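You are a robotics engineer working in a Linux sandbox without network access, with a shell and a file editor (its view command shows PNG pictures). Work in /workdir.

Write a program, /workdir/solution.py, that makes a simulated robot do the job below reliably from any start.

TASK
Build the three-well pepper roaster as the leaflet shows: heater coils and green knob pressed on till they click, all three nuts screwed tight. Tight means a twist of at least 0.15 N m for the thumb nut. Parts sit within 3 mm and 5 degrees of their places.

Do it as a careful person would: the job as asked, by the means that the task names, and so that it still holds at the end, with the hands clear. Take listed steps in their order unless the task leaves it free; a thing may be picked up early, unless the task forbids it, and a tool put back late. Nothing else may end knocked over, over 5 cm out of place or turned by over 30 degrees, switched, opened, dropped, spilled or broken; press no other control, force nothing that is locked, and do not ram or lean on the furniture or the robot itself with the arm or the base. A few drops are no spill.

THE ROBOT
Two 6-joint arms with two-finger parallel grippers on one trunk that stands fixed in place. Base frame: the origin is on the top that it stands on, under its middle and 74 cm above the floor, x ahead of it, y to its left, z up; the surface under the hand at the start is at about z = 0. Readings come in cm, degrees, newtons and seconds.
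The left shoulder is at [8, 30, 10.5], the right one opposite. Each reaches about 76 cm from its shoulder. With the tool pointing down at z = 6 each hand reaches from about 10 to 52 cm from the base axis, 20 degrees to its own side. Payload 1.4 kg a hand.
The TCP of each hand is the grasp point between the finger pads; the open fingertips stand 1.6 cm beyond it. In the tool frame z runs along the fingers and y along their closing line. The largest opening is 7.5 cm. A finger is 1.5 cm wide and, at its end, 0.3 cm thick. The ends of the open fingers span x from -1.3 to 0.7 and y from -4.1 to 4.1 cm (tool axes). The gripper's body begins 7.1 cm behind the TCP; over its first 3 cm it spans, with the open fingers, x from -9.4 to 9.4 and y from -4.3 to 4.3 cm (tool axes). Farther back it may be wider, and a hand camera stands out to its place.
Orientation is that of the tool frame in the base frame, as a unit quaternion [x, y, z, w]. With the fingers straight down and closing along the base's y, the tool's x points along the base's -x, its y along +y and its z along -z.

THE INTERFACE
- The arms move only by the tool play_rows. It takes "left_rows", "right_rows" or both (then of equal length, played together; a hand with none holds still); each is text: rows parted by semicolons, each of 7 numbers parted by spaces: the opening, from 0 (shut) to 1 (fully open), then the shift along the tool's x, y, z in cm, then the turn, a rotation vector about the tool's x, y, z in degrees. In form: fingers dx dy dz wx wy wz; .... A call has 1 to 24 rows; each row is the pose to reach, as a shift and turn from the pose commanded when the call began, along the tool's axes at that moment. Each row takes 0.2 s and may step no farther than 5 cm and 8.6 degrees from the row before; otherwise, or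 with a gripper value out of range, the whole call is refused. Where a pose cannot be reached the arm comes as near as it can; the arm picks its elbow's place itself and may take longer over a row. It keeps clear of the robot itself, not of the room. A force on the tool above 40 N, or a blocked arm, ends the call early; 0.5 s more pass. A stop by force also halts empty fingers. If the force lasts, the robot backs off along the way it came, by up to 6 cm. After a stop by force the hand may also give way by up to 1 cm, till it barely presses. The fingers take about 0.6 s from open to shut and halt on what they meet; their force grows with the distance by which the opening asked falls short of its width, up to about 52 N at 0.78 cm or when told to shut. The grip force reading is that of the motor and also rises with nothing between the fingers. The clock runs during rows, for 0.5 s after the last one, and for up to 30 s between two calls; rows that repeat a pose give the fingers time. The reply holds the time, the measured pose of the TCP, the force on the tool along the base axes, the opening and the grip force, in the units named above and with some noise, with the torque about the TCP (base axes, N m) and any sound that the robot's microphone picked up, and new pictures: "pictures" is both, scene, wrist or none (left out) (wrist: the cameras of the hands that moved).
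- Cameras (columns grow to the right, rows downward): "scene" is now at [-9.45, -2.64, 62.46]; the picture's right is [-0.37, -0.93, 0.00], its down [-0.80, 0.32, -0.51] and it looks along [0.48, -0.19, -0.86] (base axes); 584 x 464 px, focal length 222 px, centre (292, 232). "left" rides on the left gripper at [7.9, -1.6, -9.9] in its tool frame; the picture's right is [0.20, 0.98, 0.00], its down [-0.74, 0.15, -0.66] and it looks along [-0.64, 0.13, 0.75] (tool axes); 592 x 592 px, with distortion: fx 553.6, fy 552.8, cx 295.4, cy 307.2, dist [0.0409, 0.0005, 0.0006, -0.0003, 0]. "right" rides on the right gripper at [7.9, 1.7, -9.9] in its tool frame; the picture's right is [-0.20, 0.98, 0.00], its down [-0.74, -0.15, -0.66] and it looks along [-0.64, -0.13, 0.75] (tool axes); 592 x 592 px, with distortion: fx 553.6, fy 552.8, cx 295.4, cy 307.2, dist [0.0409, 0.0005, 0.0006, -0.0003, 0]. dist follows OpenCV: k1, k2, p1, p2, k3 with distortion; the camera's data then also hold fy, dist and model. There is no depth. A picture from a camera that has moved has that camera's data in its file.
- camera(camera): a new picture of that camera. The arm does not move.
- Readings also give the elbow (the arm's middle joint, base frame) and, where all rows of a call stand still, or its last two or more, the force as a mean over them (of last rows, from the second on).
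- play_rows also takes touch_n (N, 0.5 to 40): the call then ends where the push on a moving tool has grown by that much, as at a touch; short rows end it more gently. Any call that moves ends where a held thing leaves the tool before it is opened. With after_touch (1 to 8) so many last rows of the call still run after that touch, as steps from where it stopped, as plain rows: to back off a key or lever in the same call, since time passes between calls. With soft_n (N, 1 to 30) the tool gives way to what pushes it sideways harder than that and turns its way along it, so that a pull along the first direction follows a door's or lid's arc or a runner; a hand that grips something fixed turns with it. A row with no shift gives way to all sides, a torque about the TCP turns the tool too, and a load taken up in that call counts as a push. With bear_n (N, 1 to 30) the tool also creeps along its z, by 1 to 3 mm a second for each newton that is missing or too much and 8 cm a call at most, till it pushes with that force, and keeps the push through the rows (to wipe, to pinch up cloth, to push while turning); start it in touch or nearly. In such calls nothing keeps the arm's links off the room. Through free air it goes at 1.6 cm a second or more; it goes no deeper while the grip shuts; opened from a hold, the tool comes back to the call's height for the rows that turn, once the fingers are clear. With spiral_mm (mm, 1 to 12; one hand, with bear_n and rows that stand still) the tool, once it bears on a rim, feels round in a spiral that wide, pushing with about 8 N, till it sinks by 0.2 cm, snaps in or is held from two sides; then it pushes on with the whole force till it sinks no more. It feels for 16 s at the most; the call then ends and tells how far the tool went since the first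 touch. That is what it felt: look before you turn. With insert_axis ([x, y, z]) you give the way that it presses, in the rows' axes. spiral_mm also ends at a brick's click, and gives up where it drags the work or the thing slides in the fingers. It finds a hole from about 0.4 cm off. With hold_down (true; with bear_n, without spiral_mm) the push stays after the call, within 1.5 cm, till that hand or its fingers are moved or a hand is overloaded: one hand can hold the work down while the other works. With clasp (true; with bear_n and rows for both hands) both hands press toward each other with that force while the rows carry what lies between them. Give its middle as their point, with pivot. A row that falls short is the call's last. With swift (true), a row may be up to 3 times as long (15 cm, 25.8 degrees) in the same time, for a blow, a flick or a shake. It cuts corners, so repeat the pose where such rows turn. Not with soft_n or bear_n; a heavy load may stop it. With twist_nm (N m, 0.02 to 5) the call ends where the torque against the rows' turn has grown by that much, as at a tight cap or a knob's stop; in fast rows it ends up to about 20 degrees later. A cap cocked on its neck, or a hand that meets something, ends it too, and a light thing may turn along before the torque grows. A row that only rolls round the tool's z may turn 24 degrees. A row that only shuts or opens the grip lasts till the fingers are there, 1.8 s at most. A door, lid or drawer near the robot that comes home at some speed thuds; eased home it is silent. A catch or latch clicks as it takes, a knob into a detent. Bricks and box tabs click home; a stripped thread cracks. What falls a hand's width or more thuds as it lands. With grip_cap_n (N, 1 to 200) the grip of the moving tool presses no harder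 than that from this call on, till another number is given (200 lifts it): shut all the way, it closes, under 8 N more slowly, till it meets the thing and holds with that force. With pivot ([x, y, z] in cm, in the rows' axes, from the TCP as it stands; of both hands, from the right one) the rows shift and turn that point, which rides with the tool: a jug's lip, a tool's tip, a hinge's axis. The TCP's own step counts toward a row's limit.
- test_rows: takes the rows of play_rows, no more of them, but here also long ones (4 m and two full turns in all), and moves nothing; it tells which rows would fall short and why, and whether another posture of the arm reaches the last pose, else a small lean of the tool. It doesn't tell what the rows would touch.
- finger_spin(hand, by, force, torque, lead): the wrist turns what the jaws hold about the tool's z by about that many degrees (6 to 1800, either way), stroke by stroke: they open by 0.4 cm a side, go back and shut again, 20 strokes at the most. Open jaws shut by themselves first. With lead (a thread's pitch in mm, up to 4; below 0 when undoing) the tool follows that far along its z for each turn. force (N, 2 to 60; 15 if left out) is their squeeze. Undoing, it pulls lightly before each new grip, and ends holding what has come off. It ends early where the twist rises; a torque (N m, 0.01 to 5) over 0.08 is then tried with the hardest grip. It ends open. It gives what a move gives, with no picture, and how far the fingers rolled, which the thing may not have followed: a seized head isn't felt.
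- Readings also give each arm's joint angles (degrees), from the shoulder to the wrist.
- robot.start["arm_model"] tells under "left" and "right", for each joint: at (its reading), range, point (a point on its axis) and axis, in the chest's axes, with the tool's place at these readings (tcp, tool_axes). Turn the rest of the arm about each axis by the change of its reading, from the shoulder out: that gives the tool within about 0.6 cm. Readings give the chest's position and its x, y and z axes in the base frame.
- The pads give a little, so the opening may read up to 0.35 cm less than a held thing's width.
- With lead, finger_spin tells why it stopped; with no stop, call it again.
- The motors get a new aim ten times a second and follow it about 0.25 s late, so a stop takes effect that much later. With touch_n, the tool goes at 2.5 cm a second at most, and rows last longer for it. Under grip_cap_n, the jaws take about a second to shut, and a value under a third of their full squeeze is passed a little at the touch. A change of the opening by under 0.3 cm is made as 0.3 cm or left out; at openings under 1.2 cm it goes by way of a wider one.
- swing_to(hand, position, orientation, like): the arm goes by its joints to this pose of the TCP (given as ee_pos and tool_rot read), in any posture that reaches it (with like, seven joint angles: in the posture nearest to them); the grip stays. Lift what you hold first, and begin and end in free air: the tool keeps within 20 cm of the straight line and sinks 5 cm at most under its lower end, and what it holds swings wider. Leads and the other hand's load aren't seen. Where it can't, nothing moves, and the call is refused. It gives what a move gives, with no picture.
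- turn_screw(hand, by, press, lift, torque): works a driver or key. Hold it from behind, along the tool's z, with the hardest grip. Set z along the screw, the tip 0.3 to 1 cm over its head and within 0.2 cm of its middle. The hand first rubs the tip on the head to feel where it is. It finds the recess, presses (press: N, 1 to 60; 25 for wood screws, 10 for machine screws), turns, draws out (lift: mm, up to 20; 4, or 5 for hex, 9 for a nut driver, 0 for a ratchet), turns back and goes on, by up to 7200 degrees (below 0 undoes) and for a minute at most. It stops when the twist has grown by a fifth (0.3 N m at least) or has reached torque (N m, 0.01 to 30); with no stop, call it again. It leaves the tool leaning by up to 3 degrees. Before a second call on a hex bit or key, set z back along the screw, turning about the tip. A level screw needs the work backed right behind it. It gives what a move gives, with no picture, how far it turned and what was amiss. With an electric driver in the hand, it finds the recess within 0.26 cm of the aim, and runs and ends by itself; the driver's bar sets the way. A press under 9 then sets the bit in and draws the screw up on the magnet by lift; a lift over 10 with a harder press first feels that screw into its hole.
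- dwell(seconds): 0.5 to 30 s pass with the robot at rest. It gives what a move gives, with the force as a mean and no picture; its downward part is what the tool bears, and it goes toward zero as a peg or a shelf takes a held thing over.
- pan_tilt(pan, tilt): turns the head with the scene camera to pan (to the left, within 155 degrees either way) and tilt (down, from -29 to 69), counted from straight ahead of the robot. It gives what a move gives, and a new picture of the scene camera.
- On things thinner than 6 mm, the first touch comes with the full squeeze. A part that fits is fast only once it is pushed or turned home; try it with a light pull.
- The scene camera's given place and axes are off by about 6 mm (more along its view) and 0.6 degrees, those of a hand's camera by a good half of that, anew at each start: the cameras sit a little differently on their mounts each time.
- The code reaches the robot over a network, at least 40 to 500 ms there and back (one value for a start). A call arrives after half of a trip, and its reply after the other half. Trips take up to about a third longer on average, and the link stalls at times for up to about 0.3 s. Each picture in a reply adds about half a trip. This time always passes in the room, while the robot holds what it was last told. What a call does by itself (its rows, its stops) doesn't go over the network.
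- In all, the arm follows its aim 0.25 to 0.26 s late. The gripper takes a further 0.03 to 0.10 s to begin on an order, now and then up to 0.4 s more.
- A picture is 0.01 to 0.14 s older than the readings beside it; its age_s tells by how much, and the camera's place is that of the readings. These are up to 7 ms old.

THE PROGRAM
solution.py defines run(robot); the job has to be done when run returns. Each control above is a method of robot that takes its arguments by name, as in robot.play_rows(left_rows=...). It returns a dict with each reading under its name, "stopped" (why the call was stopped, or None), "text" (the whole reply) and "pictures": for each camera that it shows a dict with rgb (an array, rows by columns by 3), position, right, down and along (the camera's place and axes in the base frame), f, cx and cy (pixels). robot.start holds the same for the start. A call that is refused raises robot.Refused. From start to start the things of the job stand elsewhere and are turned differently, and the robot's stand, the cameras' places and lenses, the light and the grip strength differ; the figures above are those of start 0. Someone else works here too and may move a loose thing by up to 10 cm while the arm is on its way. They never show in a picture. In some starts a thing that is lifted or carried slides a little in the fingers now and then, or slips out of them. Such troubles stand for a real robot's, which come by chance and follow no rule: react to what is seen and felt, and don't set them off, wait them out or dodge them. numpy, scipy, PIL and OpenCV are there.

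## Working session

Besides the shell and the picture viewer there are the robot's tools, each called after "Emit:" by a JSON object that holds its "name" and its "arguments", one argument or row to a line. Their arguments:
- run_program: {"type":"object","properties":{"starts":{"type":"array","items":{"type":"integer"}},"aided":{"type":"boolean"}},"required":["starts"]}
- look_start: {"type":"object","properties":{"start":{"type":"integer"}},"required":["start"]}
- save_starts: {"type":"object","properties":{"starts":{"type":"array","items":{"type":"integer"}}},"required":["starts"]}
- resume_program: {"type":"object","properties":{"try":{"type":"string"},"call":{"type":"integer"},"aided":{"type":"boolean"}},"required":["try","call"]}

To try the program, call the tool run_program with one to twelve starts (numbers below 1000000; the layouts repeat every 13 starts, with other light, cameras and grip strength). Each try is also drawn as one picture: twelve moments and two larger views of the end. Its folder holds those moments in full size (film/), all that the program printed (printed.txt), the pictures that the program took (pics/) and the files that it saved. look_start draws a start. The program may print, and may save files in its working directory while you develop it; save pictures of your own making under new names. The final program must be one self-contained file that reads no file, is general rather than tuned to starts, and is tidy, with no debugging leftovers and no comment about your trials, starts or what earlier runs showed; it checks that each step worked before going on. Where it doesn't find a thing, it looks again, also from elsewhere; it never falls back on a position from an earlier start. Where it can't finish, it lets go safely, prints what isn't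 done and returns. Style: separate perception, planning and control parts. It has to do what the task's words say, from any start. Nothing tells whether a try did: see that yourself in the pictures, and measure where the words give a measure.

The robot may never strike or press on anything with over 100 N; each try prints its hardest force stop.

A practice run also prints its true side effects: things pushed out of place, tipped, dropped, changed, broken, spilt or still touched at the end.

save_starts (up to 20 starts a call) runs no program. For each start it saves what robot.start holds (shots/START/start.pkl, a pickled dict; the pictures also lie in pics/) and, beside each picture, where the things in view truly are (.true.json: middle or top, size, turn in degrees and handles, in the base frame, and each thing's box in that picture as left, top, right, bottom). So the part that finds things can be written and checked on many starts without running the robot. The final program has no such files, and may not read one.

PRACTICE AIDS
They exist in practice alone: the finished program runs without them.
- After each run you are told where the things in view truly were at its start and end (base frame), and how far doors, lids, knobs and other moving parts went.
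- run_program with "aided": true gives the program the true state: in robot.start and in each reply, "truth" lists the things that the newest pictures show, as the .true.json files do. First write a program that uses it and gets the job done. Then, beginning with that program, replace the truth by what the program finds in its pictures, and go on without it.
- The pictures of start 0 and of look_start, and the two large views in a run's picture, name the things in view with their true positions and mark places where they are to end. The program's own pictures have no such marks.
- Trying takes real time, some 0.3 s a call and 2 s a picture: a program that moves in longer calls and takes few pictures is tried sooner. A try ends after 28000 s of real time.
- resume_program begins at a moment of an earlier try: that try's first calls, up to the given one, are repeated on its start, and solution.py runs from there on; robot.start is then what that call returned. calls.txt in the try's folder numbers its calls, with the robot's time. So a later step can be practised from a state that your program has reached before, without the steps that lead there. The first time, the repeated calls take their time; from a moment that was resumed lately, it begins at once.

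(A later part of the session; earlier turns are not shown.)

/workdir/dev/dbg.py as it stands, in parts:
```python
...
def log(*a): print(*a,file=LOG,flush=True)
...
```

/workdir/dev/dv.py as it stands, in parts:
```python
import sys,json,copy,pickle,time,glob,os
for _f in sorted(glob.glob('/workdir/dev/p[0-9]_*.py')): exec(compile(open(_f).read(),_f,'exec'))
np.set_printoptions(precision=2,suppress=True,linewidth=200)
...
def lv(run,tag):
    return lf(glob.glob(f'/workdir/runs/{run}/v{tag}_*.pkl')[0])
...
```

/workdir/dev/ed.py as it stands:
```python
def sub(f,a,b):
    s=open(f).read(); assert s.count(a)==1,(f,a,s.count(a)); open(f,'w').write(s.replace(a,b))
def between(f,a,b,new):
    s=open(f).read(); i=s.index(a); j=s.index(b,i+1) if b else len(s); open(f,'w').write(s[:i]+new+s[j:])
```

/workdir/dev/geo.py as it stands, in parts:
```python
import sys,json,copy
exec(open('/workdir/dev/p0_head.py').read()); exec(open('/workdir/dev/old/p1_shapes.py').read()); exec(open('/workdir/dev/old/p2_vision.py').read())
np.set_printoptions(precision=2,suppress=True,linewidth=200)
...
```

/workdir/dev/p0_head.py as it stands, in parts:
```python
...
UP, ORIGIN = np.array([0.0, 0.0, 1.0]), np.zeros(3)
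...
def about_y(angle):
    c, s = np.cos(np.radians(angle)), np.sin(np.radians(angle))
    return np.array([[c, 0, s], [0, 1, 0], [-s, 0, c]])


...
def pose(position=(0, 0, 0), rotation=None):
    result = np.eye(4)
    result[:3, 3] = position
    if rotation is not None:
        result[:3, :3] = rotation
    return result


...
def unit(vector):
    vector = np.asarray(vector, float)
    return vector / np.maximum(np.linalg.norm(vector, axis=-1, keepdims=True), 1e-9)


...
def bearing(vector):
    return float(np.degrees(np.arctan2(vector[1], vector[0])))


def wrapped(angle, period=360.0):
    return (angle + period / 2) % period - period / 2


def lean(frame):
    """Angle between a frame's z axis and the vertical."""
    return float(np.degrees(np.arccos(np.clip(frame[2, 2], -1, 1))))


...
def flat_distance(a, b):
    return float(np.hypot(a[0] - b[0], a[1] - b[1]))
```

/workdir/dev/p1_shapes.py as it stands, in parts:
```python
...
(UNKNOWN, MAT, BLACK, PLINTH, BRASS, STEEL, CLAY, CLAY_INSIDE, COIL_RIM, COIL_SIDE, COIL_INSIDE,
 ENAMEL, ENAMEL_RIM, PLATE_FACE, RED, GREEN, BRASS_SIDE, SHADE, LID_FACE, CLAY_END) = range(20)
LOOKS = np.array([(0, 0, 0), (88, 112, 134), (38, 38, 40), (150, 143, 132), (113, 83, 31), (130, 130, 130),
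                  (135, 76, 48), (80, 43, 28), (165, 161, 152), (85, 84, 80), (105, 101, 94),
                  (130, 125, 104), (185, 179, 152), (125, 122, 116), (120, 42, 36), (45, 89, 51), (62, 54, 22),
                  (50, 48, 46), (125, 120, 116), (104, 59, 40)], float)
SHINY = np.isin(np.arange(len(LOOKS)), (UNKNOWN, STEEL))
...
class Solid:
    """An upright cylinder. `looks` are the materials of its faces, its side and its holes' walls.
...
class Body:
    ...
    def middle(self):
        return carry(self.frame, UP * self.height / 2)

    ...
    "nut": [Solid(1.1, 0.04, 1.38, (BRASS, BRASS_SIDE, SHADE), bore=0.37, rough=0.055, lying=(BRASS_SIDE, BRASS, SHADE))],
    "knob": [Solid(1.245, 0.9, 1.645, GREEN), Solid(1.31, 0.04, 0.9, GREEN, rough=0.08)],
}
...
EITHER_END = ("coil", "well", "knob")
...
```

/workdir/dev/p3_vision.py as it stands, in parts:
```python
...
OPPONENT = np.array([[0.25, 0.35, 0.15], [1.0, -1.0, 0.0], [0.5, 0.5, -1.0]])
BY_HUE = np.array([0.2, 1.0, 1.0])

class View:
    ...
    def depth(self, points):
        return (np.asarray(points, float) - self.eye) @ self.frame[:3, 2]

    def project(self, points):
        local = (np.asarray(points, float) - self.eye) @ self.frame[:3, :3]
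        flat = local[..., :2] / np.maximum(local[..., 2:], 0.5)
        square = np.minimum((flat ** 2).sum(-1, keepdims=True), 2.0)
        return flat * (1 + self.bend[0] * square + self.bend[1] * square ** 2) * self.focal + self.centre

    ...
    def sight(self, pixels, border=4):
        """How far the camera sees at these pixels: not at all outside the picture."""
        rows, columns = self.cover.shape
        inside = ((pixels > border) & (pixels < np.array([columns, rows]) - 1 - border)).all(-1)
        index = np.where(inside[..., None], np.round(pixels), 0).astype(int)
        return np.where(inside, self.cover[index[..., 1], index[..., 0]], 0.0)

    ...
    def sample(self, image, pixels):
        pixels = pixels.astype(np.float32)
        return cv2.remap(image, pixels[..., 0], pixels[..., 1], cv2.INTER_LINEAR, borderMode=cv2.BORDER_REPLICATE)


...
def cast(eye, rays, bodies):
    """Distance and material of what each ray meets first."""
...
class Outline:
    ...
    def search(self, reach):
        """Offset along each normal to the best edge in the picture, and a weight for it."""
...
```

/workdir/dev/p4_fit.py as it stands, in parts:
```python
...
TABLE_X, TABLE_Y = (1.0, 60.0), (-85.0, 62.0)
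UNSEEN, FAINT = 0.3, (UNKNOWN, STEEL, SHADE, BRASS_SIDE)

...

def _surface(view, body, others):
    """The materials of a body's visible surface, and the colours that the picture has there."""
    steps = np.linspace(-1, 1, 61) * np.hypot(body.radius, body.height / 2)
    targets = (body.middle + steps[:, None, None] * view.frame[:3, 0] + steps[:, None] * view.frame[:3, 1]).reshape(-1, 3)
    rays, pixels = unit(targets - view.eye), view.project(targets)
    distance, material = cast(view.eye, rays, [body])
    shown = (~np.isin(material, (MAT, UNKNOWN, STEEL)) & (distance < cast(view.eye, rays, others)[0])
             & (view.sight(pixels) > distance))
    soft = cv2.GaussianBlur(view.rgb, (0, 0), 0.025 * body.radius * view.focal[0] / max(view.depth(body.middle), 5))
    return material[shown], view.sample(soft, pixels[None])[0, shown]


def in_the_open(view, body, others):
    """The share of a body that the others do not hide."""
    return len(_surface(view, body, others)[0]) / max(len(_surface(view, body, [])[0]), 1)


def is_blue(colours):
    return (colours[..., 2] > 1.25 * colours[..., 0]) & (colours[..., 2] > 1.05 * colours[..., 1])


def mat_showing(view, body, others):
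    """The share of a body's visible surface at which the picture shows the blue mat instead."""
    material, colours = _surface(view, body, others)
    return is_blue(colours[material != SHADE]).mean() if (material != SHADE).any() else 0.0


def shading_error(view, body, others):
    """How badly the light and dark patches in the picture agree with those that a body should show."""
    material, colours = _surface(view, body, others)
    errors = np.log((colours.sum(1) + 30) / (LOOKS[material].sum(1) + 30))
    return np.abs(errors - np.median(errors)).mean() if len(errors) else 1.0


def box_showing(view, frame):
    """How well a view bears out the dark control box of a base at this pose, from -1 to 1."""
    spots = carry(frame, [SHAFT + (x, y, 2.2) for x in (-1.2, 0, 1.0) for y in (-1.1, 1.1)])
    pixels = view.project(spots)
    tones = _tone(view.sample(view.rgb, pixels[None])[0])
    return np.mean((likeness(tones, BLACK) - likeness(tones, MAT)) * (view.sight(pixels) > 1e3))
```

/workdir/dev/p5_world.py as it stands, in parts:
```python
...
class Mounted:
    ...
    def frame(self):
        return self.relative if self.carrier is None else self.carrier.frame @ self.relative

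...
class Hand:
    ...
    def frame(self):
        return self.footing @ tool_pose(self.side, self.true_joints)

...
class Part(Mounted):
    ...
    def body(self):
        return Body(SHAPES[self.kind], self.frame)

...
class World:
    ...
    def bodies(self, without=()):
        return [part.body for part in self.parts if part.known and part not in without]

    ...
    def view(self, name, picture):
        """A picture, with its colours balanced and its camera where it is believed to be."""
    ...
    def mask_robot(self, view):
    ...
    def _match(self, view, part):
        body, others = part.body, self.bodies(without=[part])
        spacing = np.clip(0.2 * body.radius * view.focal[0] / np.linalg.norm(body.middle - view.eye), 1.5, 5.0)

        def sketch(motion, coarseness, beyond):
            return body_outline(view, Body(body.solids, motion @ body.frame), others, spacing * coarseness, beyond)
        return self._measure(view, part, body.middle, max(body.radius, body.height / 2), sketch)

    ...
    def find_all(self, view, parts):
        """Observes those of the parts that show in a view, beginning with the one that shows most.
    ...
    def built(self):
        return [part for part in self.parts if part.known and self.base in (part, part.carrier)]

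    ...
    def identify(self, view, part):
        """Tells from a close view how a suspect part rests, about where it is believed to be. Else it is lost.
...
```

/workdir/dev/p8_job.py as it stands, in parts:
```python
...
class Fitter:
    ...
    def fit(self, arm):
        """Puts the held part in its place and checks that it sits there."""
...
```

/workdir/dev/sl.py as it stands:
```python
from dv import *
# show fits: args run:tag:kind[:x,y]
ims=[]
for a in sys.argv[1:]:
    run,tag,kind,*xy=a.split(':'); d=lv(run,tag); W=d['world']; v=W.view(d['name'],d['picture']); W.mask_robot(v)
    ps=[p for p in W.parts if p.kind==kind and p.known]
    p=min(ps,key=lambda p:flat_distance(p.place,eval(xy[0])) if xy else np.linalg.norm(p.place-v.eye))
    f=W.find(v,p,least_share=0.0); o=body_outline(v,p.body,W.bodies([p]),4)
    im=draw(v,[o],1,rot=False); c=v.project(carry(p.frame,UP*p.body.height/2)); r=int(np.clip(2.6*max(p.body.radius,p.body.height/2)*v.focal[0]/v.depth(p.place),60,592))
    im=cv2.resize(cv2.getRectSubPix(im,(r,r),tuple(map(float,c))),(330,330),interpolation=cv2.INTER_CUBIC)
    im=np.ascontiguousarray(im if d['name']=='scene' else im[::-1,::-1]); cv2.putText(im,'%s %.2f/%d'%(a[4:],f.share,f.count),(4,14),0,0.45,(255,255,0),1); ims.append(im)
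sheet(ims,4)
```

```bash
cd /workdir/dev; cat > /tmp/e.py <<'E'
import sys; sys.path.insert(0,'/workdir/dev')
from ed import *
sub('p3_vision.py','BY_HUE = np.array([0.2, 1.0, 1.0])','BY_HUE = np.array([0.3, 1.4, 1.4])')
sub('p1_shapes.py','LID_FACE, CLAY_END) = range(20)','LID_FACE, CLAY_END, SOCKET) = range(21)')
sub('p1_shapes.py','(104, 59, 40)], float)','(104, 59, 40), (18, 36, 18)], float)')
sub('p1_shapes.py','''Solid(1.31, 0.04, 0.9, GREEN, rough=0.08)],''','''Solid(1.31, 0.04, 0.9, GREEN, rough=0.08),
             Solid(0.33, 0.03, 0.9, SOCKET, outlined=False)],''')
sub('p4_fit.py','(UNKNOWN, STEEL, SHADE, BRASS_SIDE)','(UNKNOWN, STEEL, SHADE, BRASS_SIDE, SOCKET)')
between('p4_fit.py','def _surface','def box_showing','''def _surface(view, body, others):
    """A grid over a body: the materials that it should show (UNKNOWN where hidden), and the picture's colours."""
    steps = np.linspace(-1, 1, 61) * np.hypot(body.radius, body.height / 2)
    targets = (body.middle + steps[:, None, None] * view.frame[:3, 0] + steps[:, None] * view.frame[:3, 1]).reshape(-1, 3)
    rays, pixels = unit(targets - view.eye), view.project(targets)
    distance, material = cast(view.eye, rays, [body])
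    shown = ~np.isin(material, (MAT, STEEL)) & (distance < cast(view.eye, rays, others)[0]) & (view.sight(pixels) > distance)
    soft = cv2.GaussianBlur(view.rgb, (0, 0), 0.025 * body.radius * view.focal[0] / max(view.depth(body.middle), 5))
    return np.where(shown, material, UNKNOWN), view.sample(soft, pixels[None])[0]


def in_the_open(view, body, others):
    """The share of a body that the others do not hide."""
    with_others, alone = (np.sum(_surface(view, body, bodies)[0] != UNKNOWN) for bodies in (others, []))
    return with_others / max(alone, 1)


def is_blue(colours):
    return (colours[..., 2] > 1.25 * colours[..., 0]) & (colours[..., 2] > 1.05 * colours[..., 1])


def mat_showing(view, body, others):
    """The share of a body's visible surface at which the picture shows the blue mat instead."""
    material, colours = _surface(view, body, others)
    shown = ~np.isin(material, (UNKNOWN, SHADE))
    return is_blue(colours[shown]).mean() if shown.any() else 0.0


def shading_favours(view, rival, body, others):
    """Whether the light and dark patches in the picture agree better with a rival pose of a body, about the same middle."""
    (first, colours), (second, _) = _surface(view, rival, others), _surface(view, body, others)
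    errors = np.log((colours.sum(1) + 30) / (LOOKS[[first, second]].sum(-1) + 30))
    alike, unlike = (first != UNKNOWN) & (first == second), (first != UNKNOWN) & (second != UNKNOWN) & (first != second)
    misfit = np.abs(errors[:, unlike] - np.median(errors[0, alike])).sum(1) if alike.any() else np.zeros(2)
    return misfit[0] < misfit[1]


''')
sub('p5_world.py','''        body, others = part.body, self.bodies(without=[part])
        flipped = Body(body.solids, body.frame @ pose(body.height * UP, about_y(180)))
        if part.kind in EITHER_END and shading_error(view, flipped, others) < shading_error(view, body, others):
''','''        body = part.body
        flipped = Body(body.solids, body.frame @ pose(body.height * UP, about_y(180)))
        if part.kind in EITHER_END and shading_favours(view, flipped, body, self.bodies(without=[part])):
''')
E
python /tmp/e.py; cat > t18.py <<'E'
from dv import *
import re
sys.modules['solmod']=sys.modules['dv']
_sf=shading_favours; MIS=[None]
def shading_favours2(view,rival,body,others):
    (first, colours), (second, _) = dv._surface(view, rival, others), dv._surface(view, body, others)
    errors = np.log((colours.sum(1) + 30) / (LOOKS[[first, second]].sum(-1) + 30))
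    alike, unlike = (first != UNKNOWN) & (first == second), (first != UNKNOWN) & (second != UNKNOWN) & (first != second)
    MIS[0]=(np.abs(errors[:, unlike] - np.median(errors[0, alike])).mean(1),unlike.sum()); return _sf(view,rival,body,others)
import dv; dv.shading_favours=shading_favours2
for f in sorted(glob.glob('/workdir/runs/'+sys.argv[1]+'/log.txt')):
    run=f.split('/')[-2]
    for l in open(f):
        m=re.match(r'\s+\[(\d+)\] identify (\w+) (\w+) \[(.*?)\] tilt (\d+) axis (\S+) (.*)',l)
        if not m or (sys.argv[2:] and m[2] not in sys.argv[2:]): continue
        d=lv(run,'%03d'%int(m[1])); W=d['world']; v=W.view(d['name'],d['picture']); W.mask_robot(v); c=np.array(m[4].split(),float)
        ps=[p for p in W.parts if p.kind==m[2] and p.known and p.suspect]
        if not ps: continue
        p=min(ps,key=lambda p:flat_distance(p.body.middle,c)); MIS[0]=None
        W.find_all(v,W.built()); W.identify(v,p); fit=W._match(v,p)
        t=re.search(r'tilt (\d+) yaw (\S+)',m[7])
        print(run,m[1],m[2],'was',m[3],m[5],m[6],'now',p.known,'%.0f %.0f'%(lean(p.frame),bearing(p.frame[:3,2])),'share %.2f'%fit.share,'TRUE',t and (t[1],wrapped(float(t[2])+90)),MIS[0])
E
(python t18.py '029*' > /tmp/a.txt &  python t18.py '030*' > /tmp/b.txt; wait); cat /tmp/a.txt /tmp/b.txt | cut -c5-
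```

```text
start1 44 well was True 90 -155 now True 90 -155 share 0.84 TRUE ('90', -156.0) (array([0.22, 0.17]), np.int64(470))
start1 71 well was True 0 47 now True 0 47 share 0.95 TRUE ('0', -105.0) (array([0.45, 0.22]), np.int64(355))
start11 27 nut was True 0 -137 now True 0 -137 share 0.92 TRUE ('0', 4.0) None
start2 40 nut was True 0 178 now True 0 178 share 0.82 TRUE ('0', -113.0) None
start4 34 well was True 90 -142 now False 180 -138 share 0.45 TRUE ('0', 20.0) None
start4 36 well was False 90 -142 now False 90 -142 share 0.12 TRUE ('0', 20.0) None
start4 47 well was True 90 13 now True 90 13 share 0.81 TRUE ('90', -169.0) (array([0.14, 0.18]), np.int64(280))
start4 72 well was True 90 179 now True 90 179 share 0.78 TRUE ('90', 179.0) (array([0.2 , 0.14]), np.int64(298))
start6 23 knob was True 180 148 now True 0 131 share 0.67 TRUE ('0', -27.0) (array([1.04, 0.3 ]), np.int64(115))
start6 48 nut was True 0 -48 now True 0 -48 share 0.81 TRUE ('180', 20.0) None
start7 57 coil was True 90 179 now True 90 179 share 0.70 TRUE ('90', 178.0) (array([0.38, 0.28]), np.int64(568))
start7 89 coil was True 0 -148 now True 0 -148 share 0.91 TRUE ('0', -7.0) (array([0.51, 0.23]), np.int64(355))
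start8 54 coil was True 90 -167 now True 90 -167 share 0.89 TRUE ('90', -168.0) (array([0.44, 0.21]), np.int64(461))
start8 77 lid was True 0 -124 now True 0 -124 share 0.77 TRUE ('0', -46.0) None
start8 102 knob was True 180 168 now True 0 105 share 0.77 TRUE ('0', 125.0) (array([0.9 , 0.16]), np.int64(112))
start8 124 knob was True 90 -109 now True 90 -109 share 0.78 TRUE ('90', 70.0) (array([0.4 , 0.34]), np.int64(67))
start8 148 knob was True 0 -47 now True 0 -56 share 0.88 TRUE ('0', -141.0) (array([0.74, 0.01]), np.int64(111))
start0 53 well was True 90 156 now True 90 156 share 0.78 TRUE ('90', 157.0) (array([0.38, 0.17]), np.int64(254))
start0 82 well was True 0 -55 now True 0 -55 share 0.97 TRUE ('0', 25.0) (array([0.39, 0.14]), np.int64(353))
start0 105 knob was True 180 -113 now True 0 -138 share 0.78 TRUE ('0', -21.0) (array([0.79, 0.04]), np.int64(110))
start0 107 knob was True 180 -113 now True 0 -117 share 0.74 TRUE ('0', -21.0) (array([0.79, 0.04]), np.int64(110))
start0 121 lid was True 0 144 now True 0 144 share 0.76 TRUE ('0', 33.0) None
start0 124 knob was True 180 -78 now True 0 133 share 0.77 TRUE ('0', -21.0) (array([0.79, 0.04]), np.int64(112))
start0 126 knob was True 180 -121 now True 0 -177 share 0.76 TRUE ('0', -21.0) (array([0.79, 0.04]), np.int64(111))
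start0 147 knob was True 180 -117 now True 0 63 share 0.77 TRUE ('0', -21.0) (array([0.79, 0.05]), np.int64(112))
start0 149 knob was True 180 -115 now True 0 148 share 0.77 TRUE ('0', -21.0) (array([0.78, 0.04]), np.int64(111))
start1 38 nut was True 0 -112 now True 0 -112 share 0.92 TRUE ('0', 113.0) None
start1 60 lid was True 138 2 now True 138 2 share 0.53 TRUE ('137', -69.0) None
start1 62 lid was True 138 1 now True 138 1 share 0.53 TRUE ('137', -69.0) None
start1 102 coil was True 0 67 now True 0 67 share 0.80 TRUE ('0', -102.0) (array([0.52, 0.27]), np.int64(368))
start11 30 nut was False 90 -63 now False 90 -63 share 0.00 TRUE ('0', -8.0) None
start11 36 nut was True 0 -17 now True 0 -17 share 0.88 TRUE ('0', -8.0) None
start11 63 knob was True 180 -76 now True 0 107 share 0.85 TRUE ('0', -11.0) (array([0.95, 0.21]), np.int64(86))
start11 65 knob was True 180 -81 now True 0 109 share 0.84 TRUE ('0', -11.0) (array([0.96, 0.21]), np.int64(88))
start11 83 knob was True 180 -63 now True 0 100 share 0.86 TRUE ('0', -11.0) (array([0.97, 0.23]), np.int64(87))
start11 85 knob was True 180 -83 now True 0 105 share 0.84 TRUE ('0', -11.0) (array([0.99, 0.25]), np.int64(87))
start11 102 knob was True 180 -75 now True 0 92 share 0.84 TRUE ('0', -11.0) (array([0.97, 0.22]), np.int64(87))
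start11 104 knob was True 180 -62 now True 0 112 share 0.85 TRUE ('0', -11.0) (array([0.97, 0.22]), np.int64(87))
start2 38 knob was True 90 16 now True 90 -155 share 0.83 TRUE ('180', 126.0) (array([0.62, 0.14]), np.int64(107))
start2 69 knob was True 180 51 now True 180 66 share 0.93 TRUE ('180', 126.0) (array([0.83, 0.14]), np.int64(110))
start2 71 knob was True 180 42 now True 180 22 share 0.93 TRUE ('180', 126.0) (array([0.82, 0.15]), np.int64(112))
start2 93 nut was True 0 -112 now True 0 -112 share 0.93 TRUE ('0', -25.0) None
start4 18 well was True 0 -73 now True 0 -73 share 0.94 TRUE ('0', 21.0) (array([0.33, 0.24]), np.int64(344))
start4 40 coil was True 0 -126 now True 0 -126 share 0.78 TRUE ('0', -7.0) (array([0.48, 0.22]), np.int64(341))
start4 64 lid was False 180 179 now False 180 179 share 0.23 TRUE ('0', -19.0) None
start4 72 lid was True 138 -18 now True 138 -18 share 0.67 TRUE ('0', 24.0) None
start4 74 lid was True 138 -21 now True 138 -21 share 0.69 TRUE ('0', 24.0) None
start4 100 plate was True 0 -123 now True 0 -123 share 0.66 TRUE ('0', 18.0) None
start6 37 well was True 90 121 now True 90 121 share 0.83 TRUE ('90', 122.0) (array([0.8 , 0.57]), np.int64(435))
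start6 69 well was True 90 -96 now True 90 -96 share 0.75 TRUE ('90', -95.0) (array([0.35, 0.21]), np.int64(281))
start6 92 well was True 0 -80 now True 0 -80 share 0.94 TRUE ('0', -63.0) (array([0.71, 0.31]), np.int64(645))
start6 133 lid was False 138 -175 now False 138 -175 share 0.34 TRUE ('137', -61.0) None
start6 143 lid was False 138 -175 now False 138 -175 share 0.50 TRUE ('137', -61.0) None
start6 153 lid was False 138 -175 now False 138 -175 share 0.49 TRUE ('137', -61.0) None
start6 171 lid was False 138 -176 now False 138 -176 share 0.36 TRUE ('137', -61.0) None
start6 181 lid was False 138 -175 now False 138 -175 share 0.49 TRUE ('137', -61.0) None
start6 193 lid was False 138 -175 now False 138 -175 share 0.49 TRUE ('137', -61.0) None
start6 212 lid was False 138 -175 now False 138 -175 share 0.36 TRUE ('137', -61.0) None
start6 222 lid was False 138 -175 now False 138 -175 share 0.48 TRUE ('137', -61.0) None
start6 234 lid was True 138 -175 now True 138 -175 share 0.52 TRUE ('137', -61.0) None
start6 236 lid was True 138 -175 now True 138 -175 share 0.51 TRUE ('137', -61.0) None
start7 55 coil was True 90 143 now True 90 143 share 0.84 TRUE ('90', 143.0) (array([0.4 , 0.21]), np.int64(562))
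start7 81 coil was True 90 -96 now True 90 -96 share 0.72 TRUE ('90', -97.0) (array([0.39, 0.23]), np.int64(524))
start7 107 coil was True 0 -148 now True 0 -148 share 0.83 TRUE ('0', -94.0) (array([0.37, 0.28]), np.int64(479))
start7 130 knob was True 180 83 now True 180 69 share 0.93 TRUE ('180', 90.0) (array([0.86, 0.21]), np.int64(117))
start7 153 knob was True 90 72 now True 90 72 share 0.97 TRUE ('90', 72.0) (array([0.55, 0.2 ]), np.int64(63))
start7 177 knob was True 0 -74 now True 0 -117 share 0.95 TRUE ('0', 16.0) (array([0.91, 0.16]), np.int64(84))
start8 36 lid was False 138 37 now False 138 37 share 0.45 TRUE ('137', -113.0) None
start8 66 lid was True 138 36 now True 138 36 share 0.67 TRUE ('137', -113.0) None
start8 68 lid was True 138 37 now True 138 37 share 0.67 TRUE ('137', -113.0) None
start8 93 lid was True 0 -148 now True 0 -148 share 0.72 TRUE ('0', 55.0) None
start8 115 coil was True 0 -98 now True 0 -98 share 0.82 TRUE ('0', -15.0) (array([0.47, 0.31]), np.int64(346))
```

```bash
cd /workdir/dev; python sl.py 030_start1:060:lid:31,31 030_start6:133:lid:48,38 030_start6:143:lid:48,38 030_start8:036:lid:28,-46 030_start8:066:lid:28,-46 030_start4:072:lid:20,-50 030_start2:038:knob 028_start8:1169:knob 2>&1 | tail -3
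```

```text
(no output)
```

View /tmp/m1.png

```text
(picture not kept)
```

```bash
cd /workdir/dev; cat p6_plan.py
```

```text
# ======================================================================================
# Planning: free space, routes and viewpoints. Joint angles here are the true ones.
# ======================================================================================
FAR_ENOUGH, TRAVEL_GAP, SLANT, LEAST_ROOM, HARDEST_PRESS = 4.0, 2.5, 8.0, 2.5, 42.0
JOINT_WEIGHTS = np.array([1.0, 1.0, 1.0, 0.6, 0.6, 0.4])


class Trouble(Exception):
    """A step cannot go on as planned."""


def _skin(block, spacing):
    """Points on the sides and ends of a block."""
    rings = [ring for low, high in zip(block, block[1:]) for ring in
             np.linspace(low, high, 2 + int(np.linalg.norm(high - low, axis=1).max() / spacing))[:-1]] + [block[-1]]
    lines = [(ring[k], ring[k - 1]) for ring in rings for k in range(4)]
    lines += [((ring[0] + ring[3]) / 2, (ring[1] + ring[2]) / 2) for ring in (block[0], block[-1])]
    return np.vstack([np.linspace(start, end, 1 + int(np.linalg.norm(end - start) / spacing), endpoint=False)
                      for start, end in lines])


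def _beads(capsules):
    """Capsules as strings of spheres, in rows of x, y, z and radius."""
    return np.vstack([np.linspace(np.r_[start, radius], np.r_[end, radius], 2 + int(np.linalg.norm(end - start) / radius))
                      for start, end, radius in capsules])


def _as_beads(points, radius):
    return np.c_[points, np.broadcast_to(radius, len(points))]


_FINGER_SKIN = np.vstack([_skin(corners(FINGER[:4]), 0.6), _skin(corners(FINGER[3:]), 1.1)])
FINGER_BEADS = _as_beads(_FINGER_SKIN, 0.035 * (TIP - _FINGER_SKIN[:, 2]))
CASE_BEADS = {side: np.vstack([_as_beads(_skin(block, 1.3), margin) for block, margin in zip(hand_blocks(side, 0)[2:], (0.4, 1.2))])
              for side in SHOULDER}


def hand_beads(side, gap):
    one = FINGER_BEADS + (0, gap / 2, 0, 0)
    return np.vstack([CASE_BEADS[side], one, one * (1, -1, 1, 1)])


def body_beads(body):
    beads = []
    for solid in body.solids:
        angles = np.linspace(0, 2 * np.pi, 6 + int(5 * solid.radius), endpoint=False)
        for height in np.linspace(solid.foot, solid.top, 2 + int((solid.top - solid.foot) / 3)):
            beads.append(np.c_[solid.x + solid.radius * np.cos(angles), solid.y + solid.radius * np.sin(angles),
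                               np.full(len(angles), height)])
    return _as_beads(carry(body.frame, np.vstack(beads)), 0.0)


def body_gap(beads, body):
    """The least distance between spheres and a body, up to FAR_ENOUGH."""
    local = (beads[:, :3] - body.place) @ body.frame[:3, :3]
    reach = FAR_ENOUGH + beads[:, 3]
    near = (local[:, 2] < body.height + reach) & (np.hypot(local[:, 0], local[:, 1]) < body.radius + reach)
    if not near.any():
        return FAR_ENOUGH
    (x, y, z), radii, least = local[near].T, beads[near, 3], FAR_ENOUGH
    for solid in body.solids:
        aside = np.hypot(x - solid.x, y - solid.y) - solid.radius
        for hole_x, hole_y, radius in solid.holes:
            aside = np.maximum(aside, radius - np.hypot(x - hole_x, y - hole_y))
        above = np.maximum(solid.foot - z, z - solid.top)
        distance = np.where((aside > 0) & (above > 0), np.hypot(aside, above), np.maximum(aside, above))
        least = min(least, (distance - radii).min())
    return least


class Space:
    """The room that one arm has, with what it holds, among the things as they are now believed to be.

    With `alone`, the other arm is taken to be parked. Below `floor` there may be things that are not known.
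    """

    def __init__(self, world, side, load=None, ignore=(), alone=False, floor=0.0):
        self.side, self.floor, hand = side, floor, world.hands[side]
        self.footing, self.errors, self.here = hand.footing, hand.errors(hand.joints), hand.true_joints
        self.bodies = world.bodies(without=[load, *ignore]) + FEET
        self.load = np.zeros((0, 4)) if load is None else body_beads(Body(SHAPES[load.kind], load.relative))
        other = OTHER[side]
        joints = PARKED[other] if alone else world.hands[other].true_joints
        gripper = [(*carry(tool_pose(other, joints), [(x, 0, -7), (0, 0, -1)]), 4.5) for x in (-7, 7)]
        self.robot = np.vstack([_beads([POLE]), _beads(arm_capsules(other, joints) + gripper) + (0, 0, 0, 1.8)])
        self.back, self.left, self.right = world.bounds
        self.beside_leaflet = ndimage.distance_transform_edt(np.pad(world.beside_leaflet, 1))[1:-1] - 2.0

    def tool_at(self, joints):
        return self.footing @ tool_pose(self.side, joints)

    def room(self, joints):
        return -90.0 if joints is None else joint_room(joints - self.errors)

    def solve(self, tool, room=LEAST_ROOM):
        joints = joints_for(self.side, inverse(self.footing) @ tool)
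        return joints if self.room(joints) >= room else None

    def can_press(self, joints, point):
        """Whether the soft arm can be commanded far enough beyond a posture to press its hardest at a point."""
        aim = joints + bearing_down(self.side, joints, HARDEST_PRESS, point)
        return self.room(aim) >= 0 and guard_gap(self.side, aim - self.errors) >= 0.6

    def gap(self, joints, opening, table=True):
        """The least distance of arm, hand and load from anything else. Without `table`, fingers may go near that."""
        tool, capsules = self.tool_at(joints), arm_capsules(self.side, joints)
        held = np.vstack([hand_beads(self.side, opening), self.load])
        held[:, :3] = carry(tool, held[:, :3])
        upper, lower = _beads(capsules[:2]), _beads(capsules[2:])
        beads = np.vstack([lower, held])
        x, y, z, radii = beads.T
        beside = np.interp(y, BACK_ROW, self.beside_leaflet)
        leaflet = np.max([0.88 * (self.back + 0.52 * z - x), z - 28, np.where(beside > 0, beside, -99.0)], axis=0)
        walls = np.min([leaflet, 72 - x, self.left - y, y - self.right], axis=0)
        over_table = (z - radii)[:None if table else len(lower) + len(CASE_BEADS[self.side])]
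        least = min(FAR_ENOUGH, (walls - radii).min(), over_table.min() - self.floor,
                    2 * guard_gap(self.side, joints - self.errors) - 1.0)
        coarse = np.vstack([upper, lower, held[::12] + (0, 0, 0, 1.0)])
        least = min(least, (cdist(coarse[:, :3], self.robot[:, :3]) - coarse[:, 3:] - self.robot[:, 3]).min() - 1.0)
        low, high = (beads[:, :3] - radii[:, None]).min(0), (beads[:, :3] + radii[:, None]).max(0)
        for body in self.bodies:
            reach = max(body.radius, body.height) + FAR_ENOUGH
            if (body.place > low - reach).all() and (body.place < high + reach).all():
                least = min(least, body_gap(beads, body))
        return least

    def raised(self, joints, height):
        """A posture with the TCP above its present place, leaning and drawn in no more than the arm needs."""
        tool = self.tool_at(joints)
        if tool[2, 3] >= height:
            return joints
        out = unit((tool[:3, 3] - SHOULDER[self.side]) * (1, 1, 0))
        changes = [(pull, pitch) for pull in (0, 2, 5, 9, 14, -3, -7, -12) for pitch in range(0, 66, 3)]
        for pull, pitch in sorted(changes, key=lambda change: 4 * abs(change[0]) + change[1]):
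            found = self.solve(pose(np.r_[tool[:2, 3], height] - pull * out, turn(pitch * np.cross(out, UP)) @ tool[:3, :3]))
            if found is not None:
                return found
        return joints

    def ascent(self, joints, height, slant=0.0):
        """Postures on the way up to a height. With `slant`, the hand first backs off so far along its fingers."""
        steps, tool = [joints], self.tool_at(joints)
        if slant and tool[2, 3] < height:
            backing = (self.solve(tool @ pose(-share * slant * UP), 0.0) for share in (0.25, 0.5, 0.75, 1.0))
            steps += takewhile(lambda found: found is not None, backing)
        start = self.tool_at(steps[-1])[2, 3]
        for level in np.linspace(start, height, 2 + int(max(height - start, 0) / 3.5))[1:]:
            steps.append(self.raised(steps[-1], level))
        return steps

    def escape(self, height, opening):
        """The way up to a height: upright, unless backing off along the fingers keeps clearer of things."""
        paths = [self.dense(self.ascent(self.here, height, slant)) for slant in (0.0, SLANT)]
        crowding = [sum(np.exp(-2 * self.gap(joints, opening)) for joints in path) for path in paths]
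        return paths[int(crowding[1] < 0.7 * crowding[0] - 0.3)]

    def stride(self, start, end):
        """The length of a move, with turns counted as the way that they take the hand's corners."""
        motion = inverse(self.tool_at(start)) @ self.tool_at(end)
        return max(np.linalg.norm(motion[:3, 3]), 0.55 * np.linalg.norm(turn_vector(motion[:3, :3])),
                   0.45 * np.abs(end - start).max())

    def dense(self, stops):
        return np.vstack([np.linspace(start, end, 1 + int(self.stride(start, end) / 1.5), endpoint=False)
                          for start, end in zip(stops, stops[1:])] + [stops[-1]])

    def _slack(self, path, opening, needed):
        """The gaps along a path, or None where one is less than needed."""
        gaps = np.zeros(len(path))
        for index in np.argsort(np.arange(len(path)) % 4, kind="stable"):
            gaps[index] = self.gap(path[index], opening)
            if gaps[index] < needed(path[index]):
                return None
        return gaps

    def _plain_paths(self, start, goal, slants):
        """The straight way, and those over the top at rising heights, at last with the arm drawn in."""
        lowest = min(self.tool_at(joints)[2, 3] for joints in (start, goal))
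        tops = [0.0] + [top for top in (8, 12, 16, 20, 24, 28, 33, 39) if top > lowest]
        for folded, top, slant in product((False, True), tops, product(*slants)):
            up, down = self.ascent(start, top, slant[0]), self.ascent(goal, top, slant[1])[::-1]
            between = [np.r_[end[0], PARKED[self.side][1:5], end[5]] for end in (up[-1], down[0])] if folded else []
            yield self.dense(up + between + down)

    def _winding_path(self, start, goal, clear):
        """Grows a tree of clear steps from each end till the two meet, and straightens the way through them."""
        chance, trees = np.random.default_rng(0), [[[start]], [[goal]]]

        def grow(tree, target, most):
            branch = min(tree, key=lambda stops: np.linalg.norm((stops[-1] - target) * JOINT_WEIGHTS))
            steps = list(takewhile(clear, self.dense([branch[-1], target])[1:most]))
            tree += [branch + [steps[-1]]] if steps else []
            return branch + steps[-1:]

        for count in range(300):
            one, other = trees[count % 2], trees[1 - count % 2]
            target = one[chance.integers(len(one))][-1] + chance.normal(0, chance.choice((5, 20)), 6) / JOINT_WEIGHTS
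            half = grow(one, np.clip(target, JOINT_LOW + 8, JOINT_HIGH - 8), 8)
            rest = grow(other, half[-1], None)
            if np.allclose(half[-1], rest[-1]):
                stops = (half + rest[-2::-1])[::-1 if count % 2 else 1]
                for index in range(len(stops) - 2, 0, -1):
                    if all(map(clear, self.dense([stops[index - 1], stops[index + 1]]))):
                        del stops[index]
                return self.dense(stops)
        raise Trouble(f"the {self.side} arm has no clear way")

    def route(self, goal, opening):
        """A clear path to these joint angles, and the gaps along it. Near its ends it may come as close as they do."""
        ends = [(self.tool_at(joints)[:3, 3], self.gap(joints, opening)) for joints in (self.here, goal)]

        def needed(joints):
            place = self.tool_at(joints)[:3, 3]
            return min(wanted, *(min(0.7 * gap, gap) - 0.15 + 0.2 * np.linalg.norm(place - end) for end, gap in ends))

        slants = [(0.0, SLANT) if gap < 1.5 else (0.0,) for _, gap in ends]
        margins = (TRAVEL_GAP, 1.6, 1.0, 0.6)
        for wanted, paths in zip(margins, tee(self._plain_paths(self.here, goal, slants), len(margins))):
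            for path in paths:
                gaps = self._slack(path, opening, needed)
                if gaps is not None:
                    return path, gaps
        wanted = 1.0
        path = self._winding_path(self.here, goal, lambda joints: self.gap(joints, opening) >= needed(joints))
        return path, np.array([self.gap(joints, opening) for joints in path])

    def viewpoints(self, target, distance, elevations, azimuths):
        """Postures from which the hand's camera sees a point, the handiest first."""
        found, mount = [], inverse(CAMERA_MOUNT[self.side])
        for elevation in elevations:
            for azimuth in azimuths:
                camera = about_z(azimuth) @ about_y(-90 - elevation)
                for roll in range(0, 360, 30):
                    frame = pose(target - distance * camera[:, 2], camera @ about_z(roll) @ about_x(-9))
                    joints = self.solve(frame @ mount, 6.0)
                    if joints is not None and abs(joints[4] - 90) < 60:
                        found.append(joints)
        for joints in sorted(found, key=lambda joints: np.linalg.norm((joints - self.here) * JOINT_WEIGHTS)):
            if self.gap(joints, WIDEST) >= TRAVEL_GAP + 0.5:
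                yield joints


# ======================================================================================
# Planning: where the parts go, and how to hold them
# ======================================================================================
class Grip:
    """How a kind of part is handled.

    tip: height of the fingertips on the part; width: what lies between them; aside: a wall pinch's way from the axis;
    opening, release: the gap before taking it and after; gates: heights over its seat at which it enters a guide;
    rest: the height to which it sinks without being pressed or turned; coax: the push that may help it into a guide.
    """

    def __init__(self, tip, width, opening, release, gates, rest=0.0, aside=0.0, coax=0.0):
        self.tip, self.width, self.opening, self.release = tip, width, opening, release
        self.gates, self.rest, self.aside, self.coax = gates, rest, aside, coax


GRIPS = {"coil": Grip(5.3, 7.0, WIDEST, WIDEST, (0.65,), rest=0.12, coax=5.0),
         "well": Grip(8.6, 6.0, WIDEST, 7.2, (7.4,)),
         "shell": Grip(8.8, 0.35, 2.6, 1.4, (13.2, 8.2, 1.45), aside=8.86),
         "plate": Grip(0.9, 1.6, 3.6, 3.0, (2.0,)),
         "nut": Grip(0.35, 2.25, 4.0, 3.6, (1.6,), rest=0.7, coax=3.0),
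         "lid": Grip(1.75, 1.75, 3.8, 3.2, (0.7,)),
         "knob": Grip(0.45, 2.6, 4.4, 3.2, (0.95,), rest=0.3, coax=6.0)}
SEATS = {"coil": [ring + FLOOR * UP for ring in RINGS], "well": [ring + FLOOR * UP for ring in RINGS],
         "shell": [LEDGE * UP], "plate": [13.6 * UP], "nut": [rod + 14.0 * UP for rod in RODS],
         "lid": [ring + 13.7 * UP for ring in RINGS], "knob": [SHAFT + 2.3 * UP]}
PRESSED = ("coil", "knob")
HOVER, NUT_GRIP_LIFT, THREAD_PITCH, BEST_MERIT = 1.0, 0.25, 0.1, 2.8
PITCHES = (0, 7, 14, 21, 28, 35, 42, 50, -10, -20, -28, -36)


def lowest_fingertip(tool):
    return carry(tool, corners(FINGER[:2]))[..., 2].min()


def grasp_pose(kind, pitch, flank):
    """The tool's pose in the frame of a part that it takes with heading zero."""
    grip, rotation = GRIPS[kind], hand_rotation(0.0, pitch)
    depth = Body(SHAPES[kind], np.eye(4)).height - grip.tip
    pad = rotation @ (-0.15, 0.0, TIP - 0.45 * depth)
    return pose((-pad[0], flank * grip.aside, grip.tip - lowest_fingertip(pose(rotation=rotation))), rotation)


def clearing_lift(body, tool):
    """How far the open hand rises from a pose to be clear of a body."""
    return body.levels[1] - lowest_fingertip(tool) + HOVER


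def hand_clears(side, kind, hold):
    """Whether the gripper's body and the camera stay off a part that is held this way."""
    case = CASE_BEADS[side]
    return body_gap(_as_beads(carry(hold, case[:, :3]), case[:, 3]), Body(SHAPES[kind], np.eye(4))) >= 0.5


class Stance:
    """A way to stand at a part or a seat: the part's yaw in the frame of that place, and how good it is."""

    def __init__(self, yaw, merit):
        self.yaw, self.merit = yaw, merit


def comfort(gap):
    return np.sqrt(gap) if gap > 0.1 else 3.2 * gap


def best_stance(space, frame, grasp, lifts, opening, yaws, least_gap):
    """Of the yaws of a grasp about a frame's axis, the one with the most room at the lifts (highest first), or None."""
    reachable = []
    for yaw in yaws:
        tool, postures = frame @ pose(rotation=about_z(yaw)) @ grasp, []
        for lift in lifts:
            postures.append(space.solve(shifted(tool, lift * UP), LEAST_ROOM if least_gap > 0 else 1.0))
            if postures[-1] is None:
                break
        else:
            room = min(space.room(joints) for joints in postures)
            twisted = max(abs(joints[4] - 90) + 0.25 * abs(joints[5]) for joints in postures)
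            reachable.append((0.08 * min(room, 12.0) - 0.006 * twisted, yaw, postures))
    best = None
    for ease, yaw, postures in sorted(reachable, key=lambda found: -found[0]):
        gaps = []
        for joints in postures:
            gaps.append(min(space.gap(joints, opening, table=False), 1.5))
            merit = ease + comfort(min(gaps)) + 0.5 * comfort(gaps[0])
            if gaps[-1] < least_gap or (best is not None and merit <= best.merit):
                break
        else:
            best = Stance(yaw, merit)
    return best


def pick_stance(space, part, grasp, opening, yaws):
    lift = clearing_lift(part.body, part.frame @ grasp)
    return best_stance(space, part.frame, grasp, (lift, 0.0, lift / 2), opening, yaws, 0.1)


def seat_stance(space, kind, seat, grasp, turned=0.0, least_gap=0.05):
    """`turned` is the yaw of the grasp on a part that has to sit the right way round."""
    grip = GRIPS[kind]
    top = max(grip.gates[0] + HOVER + 0.5, clearing_lift(Body(SHAPES[kind], seat), seat @ grasp))
    yaws = turned + np.arange(0, 360, PERIOD.get(kind, 2 if kind == "knob" else 6))
    if kind in PRESSED:
        postures = [space.solve(seat @ pose(rotation=about_z(yaw)) @ grasp) for yaw in yaws]
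        yaws = [yaw for yaw, joints in zip(yaws, postures)
                if joints is not None and space.can_press(joints, seat[:3, 3])]
    bottom = NUT_GRIP_LIFT if kind == "nut" else 0.0
    return best_stance(space, seat, grasp, [top, *np.arange(bottom, top - 1, 2.0)], grip.release, yaws,
                       least_gap - 0.45 * (kind == "knob"))


class Plan:
    """Which arm takes a part, the tool's pose on the part, and how good the stances for taking and setting down are.

    `width` is what will lie between the fingers, and `opening` their gap before that.
    """

    def __init__(self, side, pitch, hold, width, opening, taking, merit):
        self.side, self.pitch, self.hold, self.width, self.opening = side, pitch, hold, width, opening
        self.taking, self.merit = taking, merit


def plan_transfer(world, part, seat):
    """The best plan for bringing a part to a seat, or None. Grasps that have failed on it are shunned.

    A nut that is hard to get at may be taken with the hand leaning sideways: it squares itself between the pads.
    """
    grip, best = GRIPS[part.kind], None
    spaces = [Space(world, side, None, [part], alone=True) for side in SHOULDER]
    leans = list(product(PITCHES, [0])) + (list(product((-20, -28), (-16, 16))) if part.kind == "nut" else [])
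    for (pitch, roll), space, flank in product(leans, spaces, (-1, 1) if grip.aside else (0,)):
        cost = 0.022 * abs(pitch) + 0.02 * abs(roll) + 0.25 * part.failed_grasps.count((space.side, pitch))
        cost += 0.04 * max(pitch - 30, 0) * (part.kind in PRESSED)
        grasp = grasp_pose(part.kind, pitch, flank)
        outdone = best is not None and (BEST_MERIT - cost < best.merit or (roll and best.taking > 2))
        if outdone or not hand_clears(space.side, part.kind, grasp):
            continue
        leaning = pose((0.7 + 0.032 * abs(roll)) * UP, about_x(roll)) @ pose(-0.7 * UP) @ grasp
        for yaws in [[yaw] for yaw in range(0, 360, 6)] if part.kind in PERIOD else [range(0, 360, 6)]:
            pick = pick_stance(space, part, leaning, grip.opening, yaws)
            stance = pick and seat_stance(space, part.kind, seat, grasp, pick.yaw)
            if stance:
                merit = 0.7 * min(pick.merit, stance.merit) + 0.3 * stance.merit - cost
                if best is None or merit > best.merit:
                    hold = pose(rotation=about_z(pick.yaw)) @ leaning
                    best = Plan(space.side, pitch, hold, grip.width, grip.opening, pick.merit, merit)
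    return best


def plan_turning(spaces, seat):
    """The arm and grasp that turn a nut on this seat farthest in a stroke, with the stroke's first and last yaw."""
    found = []
    for space, pitch in product(spaces, PITCHES[1:6]):
        grasp = grasp_pose("nut", pitch, 0)

        def fits(yaw):
            tool = seat @ pose(rotation=about_z(yaw)) @ grasp
            postures = [space.solve(shifted(tool, lift * UP), 5.0) for lift in (NUT_GRIP_LIFT, 1.0, 2.5)]
            return (all(joints is not None for joints in postures) and abs(postures[0][4] - 90) < 40
                    and space.gap(postures[0], GRIPS["nut"].opening, table=False) > 0.15)
        stance = seat_stance(space, "nut", seat, grasp)
        if stance:
            first, last = (stance.yaw + step * len(list(takewhile(fits, stance.yaw + step * np.arange(1, 30))))
                           for step in (3.0, -3.0))
            found.append((first - last - 1.5 * pitch, space.side, grasp, first, last))
    if not found:
        raise Trouble("no arm can turn the nut")
    return max(found, key=lambda choice: choice[0])[1:]


def free_spots(world, part):
    """A few places on the table where a part can be stood, spread over the best reach of the arms."""
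    places, body, spots = table_grid(2.0).reshape(-1, 3), part.body, []
    places = places[world.free_for(part, places, 3.5) & world.within_bounds(places, body.radius + 3, 14)]
    for place in sorted(places, key=lambda place: abs(flat_distance(np.abs(place), SHOULDER["left"]) - 30) + 0.15 * abs(place[1])):
        if len(spots) < 12 and all(flat_distance(place, spot) > 7 for spot in spots + part.awkward_places):
            spots.append(place)
    return [pose(spot) for spot in spots]


# A fallen part is held at one of these heights on its axis, and falls upright when it is let go within this tilt.
WAISTS = {"coil": (5.8, 3.7, 1.6), "well": (9.2, 7.4, 5.0, 2.0), "nut": (0.7,), "lid": (0.95,), "knob": (0.7,)}
STEADY = {"coil": 15, "well": 12, "nut": 35, "lid": 50, "knob": 35}
ON_ITS_SIDE = 2.0


def off_table(tool):
    return shifted(tool, max(0.3 - lowest_fingertip(tool), 0.0) * UP)


def plan_setting_down(space, kind, hold, opening, spots, to_beat=-9.0):
    """The merit and the tool's pose for putting a part down, or None.

    It is stood upright if the hold allows that. Else it is laid across the arm's reach, from where it is easy to right.
    """
    steady, best = STEADY.get(kind, 0), None
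    tilts = [(0, 0.0)] + [(sign * share * steady, 0.5 * share) for share in (0.5, 1) for sign in (-1, 1) if steady]
    tilts += [(sign * tilt, ON_ITS_SIDE + tilt / 500) for tilt in (90, 115) for sign in (-1, 1) if 90 in FALLEN.get(kind, ())]
    square = pose(rotation=about_z(90 - bearing(hold[:3, 1]))) @ hold
    for (tilt, cost), spot in product(tilts, spots):
        if BEST_MERIT - cost < to_beat + 0.2:
            break
        grasp = off_table(resting(kind, tilt) @ square)
        lift = clearing_lift(Body(SHAPES[kind], resting(kind, tilt)), grasp) + 1.0
        outward = bearing(spot[:3, 3] - SHOULDER[space.side]) + 180 * (tilt < 0)
        yaws = [yaw for yaw in range(0, 360, 12) if abs(tilt) < 90 or 65 < abs(wrapped(yaw - outward)) < 135]
        stance = best_stance(space, spot, grasp, (0.0, lift, lift / 2), opening, yaws, 0.3)
        if stance and stance.merit - cost > to_beat:
            to_beat = stance.merit - cost
            best = to_beat, spot @ pose(rotation=about_z(stance.yaw)) @ grasp
    return best


def holds_across(part):
    """The pitches and the tool's poses on a fallen part at which the fingers close on the level, across its axis."""
    pad = np.array([-0.2, 0.0, TIP - min(0.6 * part.body.radius, 1.2)])
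    headings = bearing(part.frame[:3, 2]) + np.arange(0, 360, 180 if lean(part.frame) < 160 else 20)
    for waist, heading, pitch in product(WAISTS[part.kind], headings, range(-42, 57, 7)):
        rotation = hand_rotation(heading, pitch)
        yield pitch, inverse(part.frame) @ off_table(pose(carry(part.frame, waist * UP) - rotation @ pad, rotation))


def plan_righting(world, part):
    """The best plan for standing a fallen part up. Failing that, for laying it on its side with more room. Or None."""
    width, spots, choices, best = 2 * part.body.radius, free_spots(world, part), [], None
    opening = min(width + 1.8, WIDEST)
    for space in (Space(world, side, None, [part], alone=True) for side in SHOULDER):
        for pitch, hold in holds_across(part):
            pick = hand_clears(space.side, part.kind, hold) and pick_stance(space, part, hold, opening, [0])
            if pick:
                cost = 0.006 * abs(pitch) + 0.25 * part.failed_grasps.count((space.side, pitch))
                choices.append((0.5 * pick.merit - cost, space, pitch, hold))
    for taking, space, pitch, hold in sorted(choices, key=lambda choice: -choice[0]):
        found = plan_setting_down(space, part.kind, hold, opening, spots, -9.0 if best is None else best.merit - taking)
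        if found:
            best = Plan(space.side, pitch, hold, width, opening, taking, taking + found[0])
    return best


def plan_shifting(world, part):
    """A plan for taking a part only to put it down elsewhere, or None."""
    if part.fallen:
        return plan_righting(world, part)
    return next(filter(None, (plan_transfer(world, part, spot) for spot in free_spots(world, part)[:6])), None)


def next_transfer(world, kind):
    """Pairs the loose parts of a kind with the free seats. Gives the next pair, with its plan if there is one.

    A hard seat comes early, while there is room round it, and a part that is hard to take comes late, likewise.
    """
    parts = [part for part in world.parts if part.kind == kind and part.known]
    free = [seat for seat in SEATS[kind] if not any(part.seated and part.seat is seat for part in parts)]
    loose = [part for part in parts if not part.seated and not part.fallen]
    loose = [part for part in loose if part.carrier is world.base][:1] or loose
    plans = [[plan_transfer(world, part, world.base.frame @ pose(seat))
              if part.carrier is None or part.seat is seat else None for seat in free] for part in loose]
    merits = np.array([[-9.0 if plan is None else plan.merit for plan in row] for row in plans])
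    rows = np.arange(len(loose))
    pairing = min(permutations(range(len(free)), len(loose)), key=lambda order: np.exp(-2 * merits[rows, order]).sum())
    chosen = [(part, free[column], row[column]) for part, row, column in zip(loose, plans, pairing)]
    return min(chosen, key=lambda pair: np.inf if pair[2] is None else pair[2].merit + 5 * max(2.4 - pair[2].taking, 0))
```

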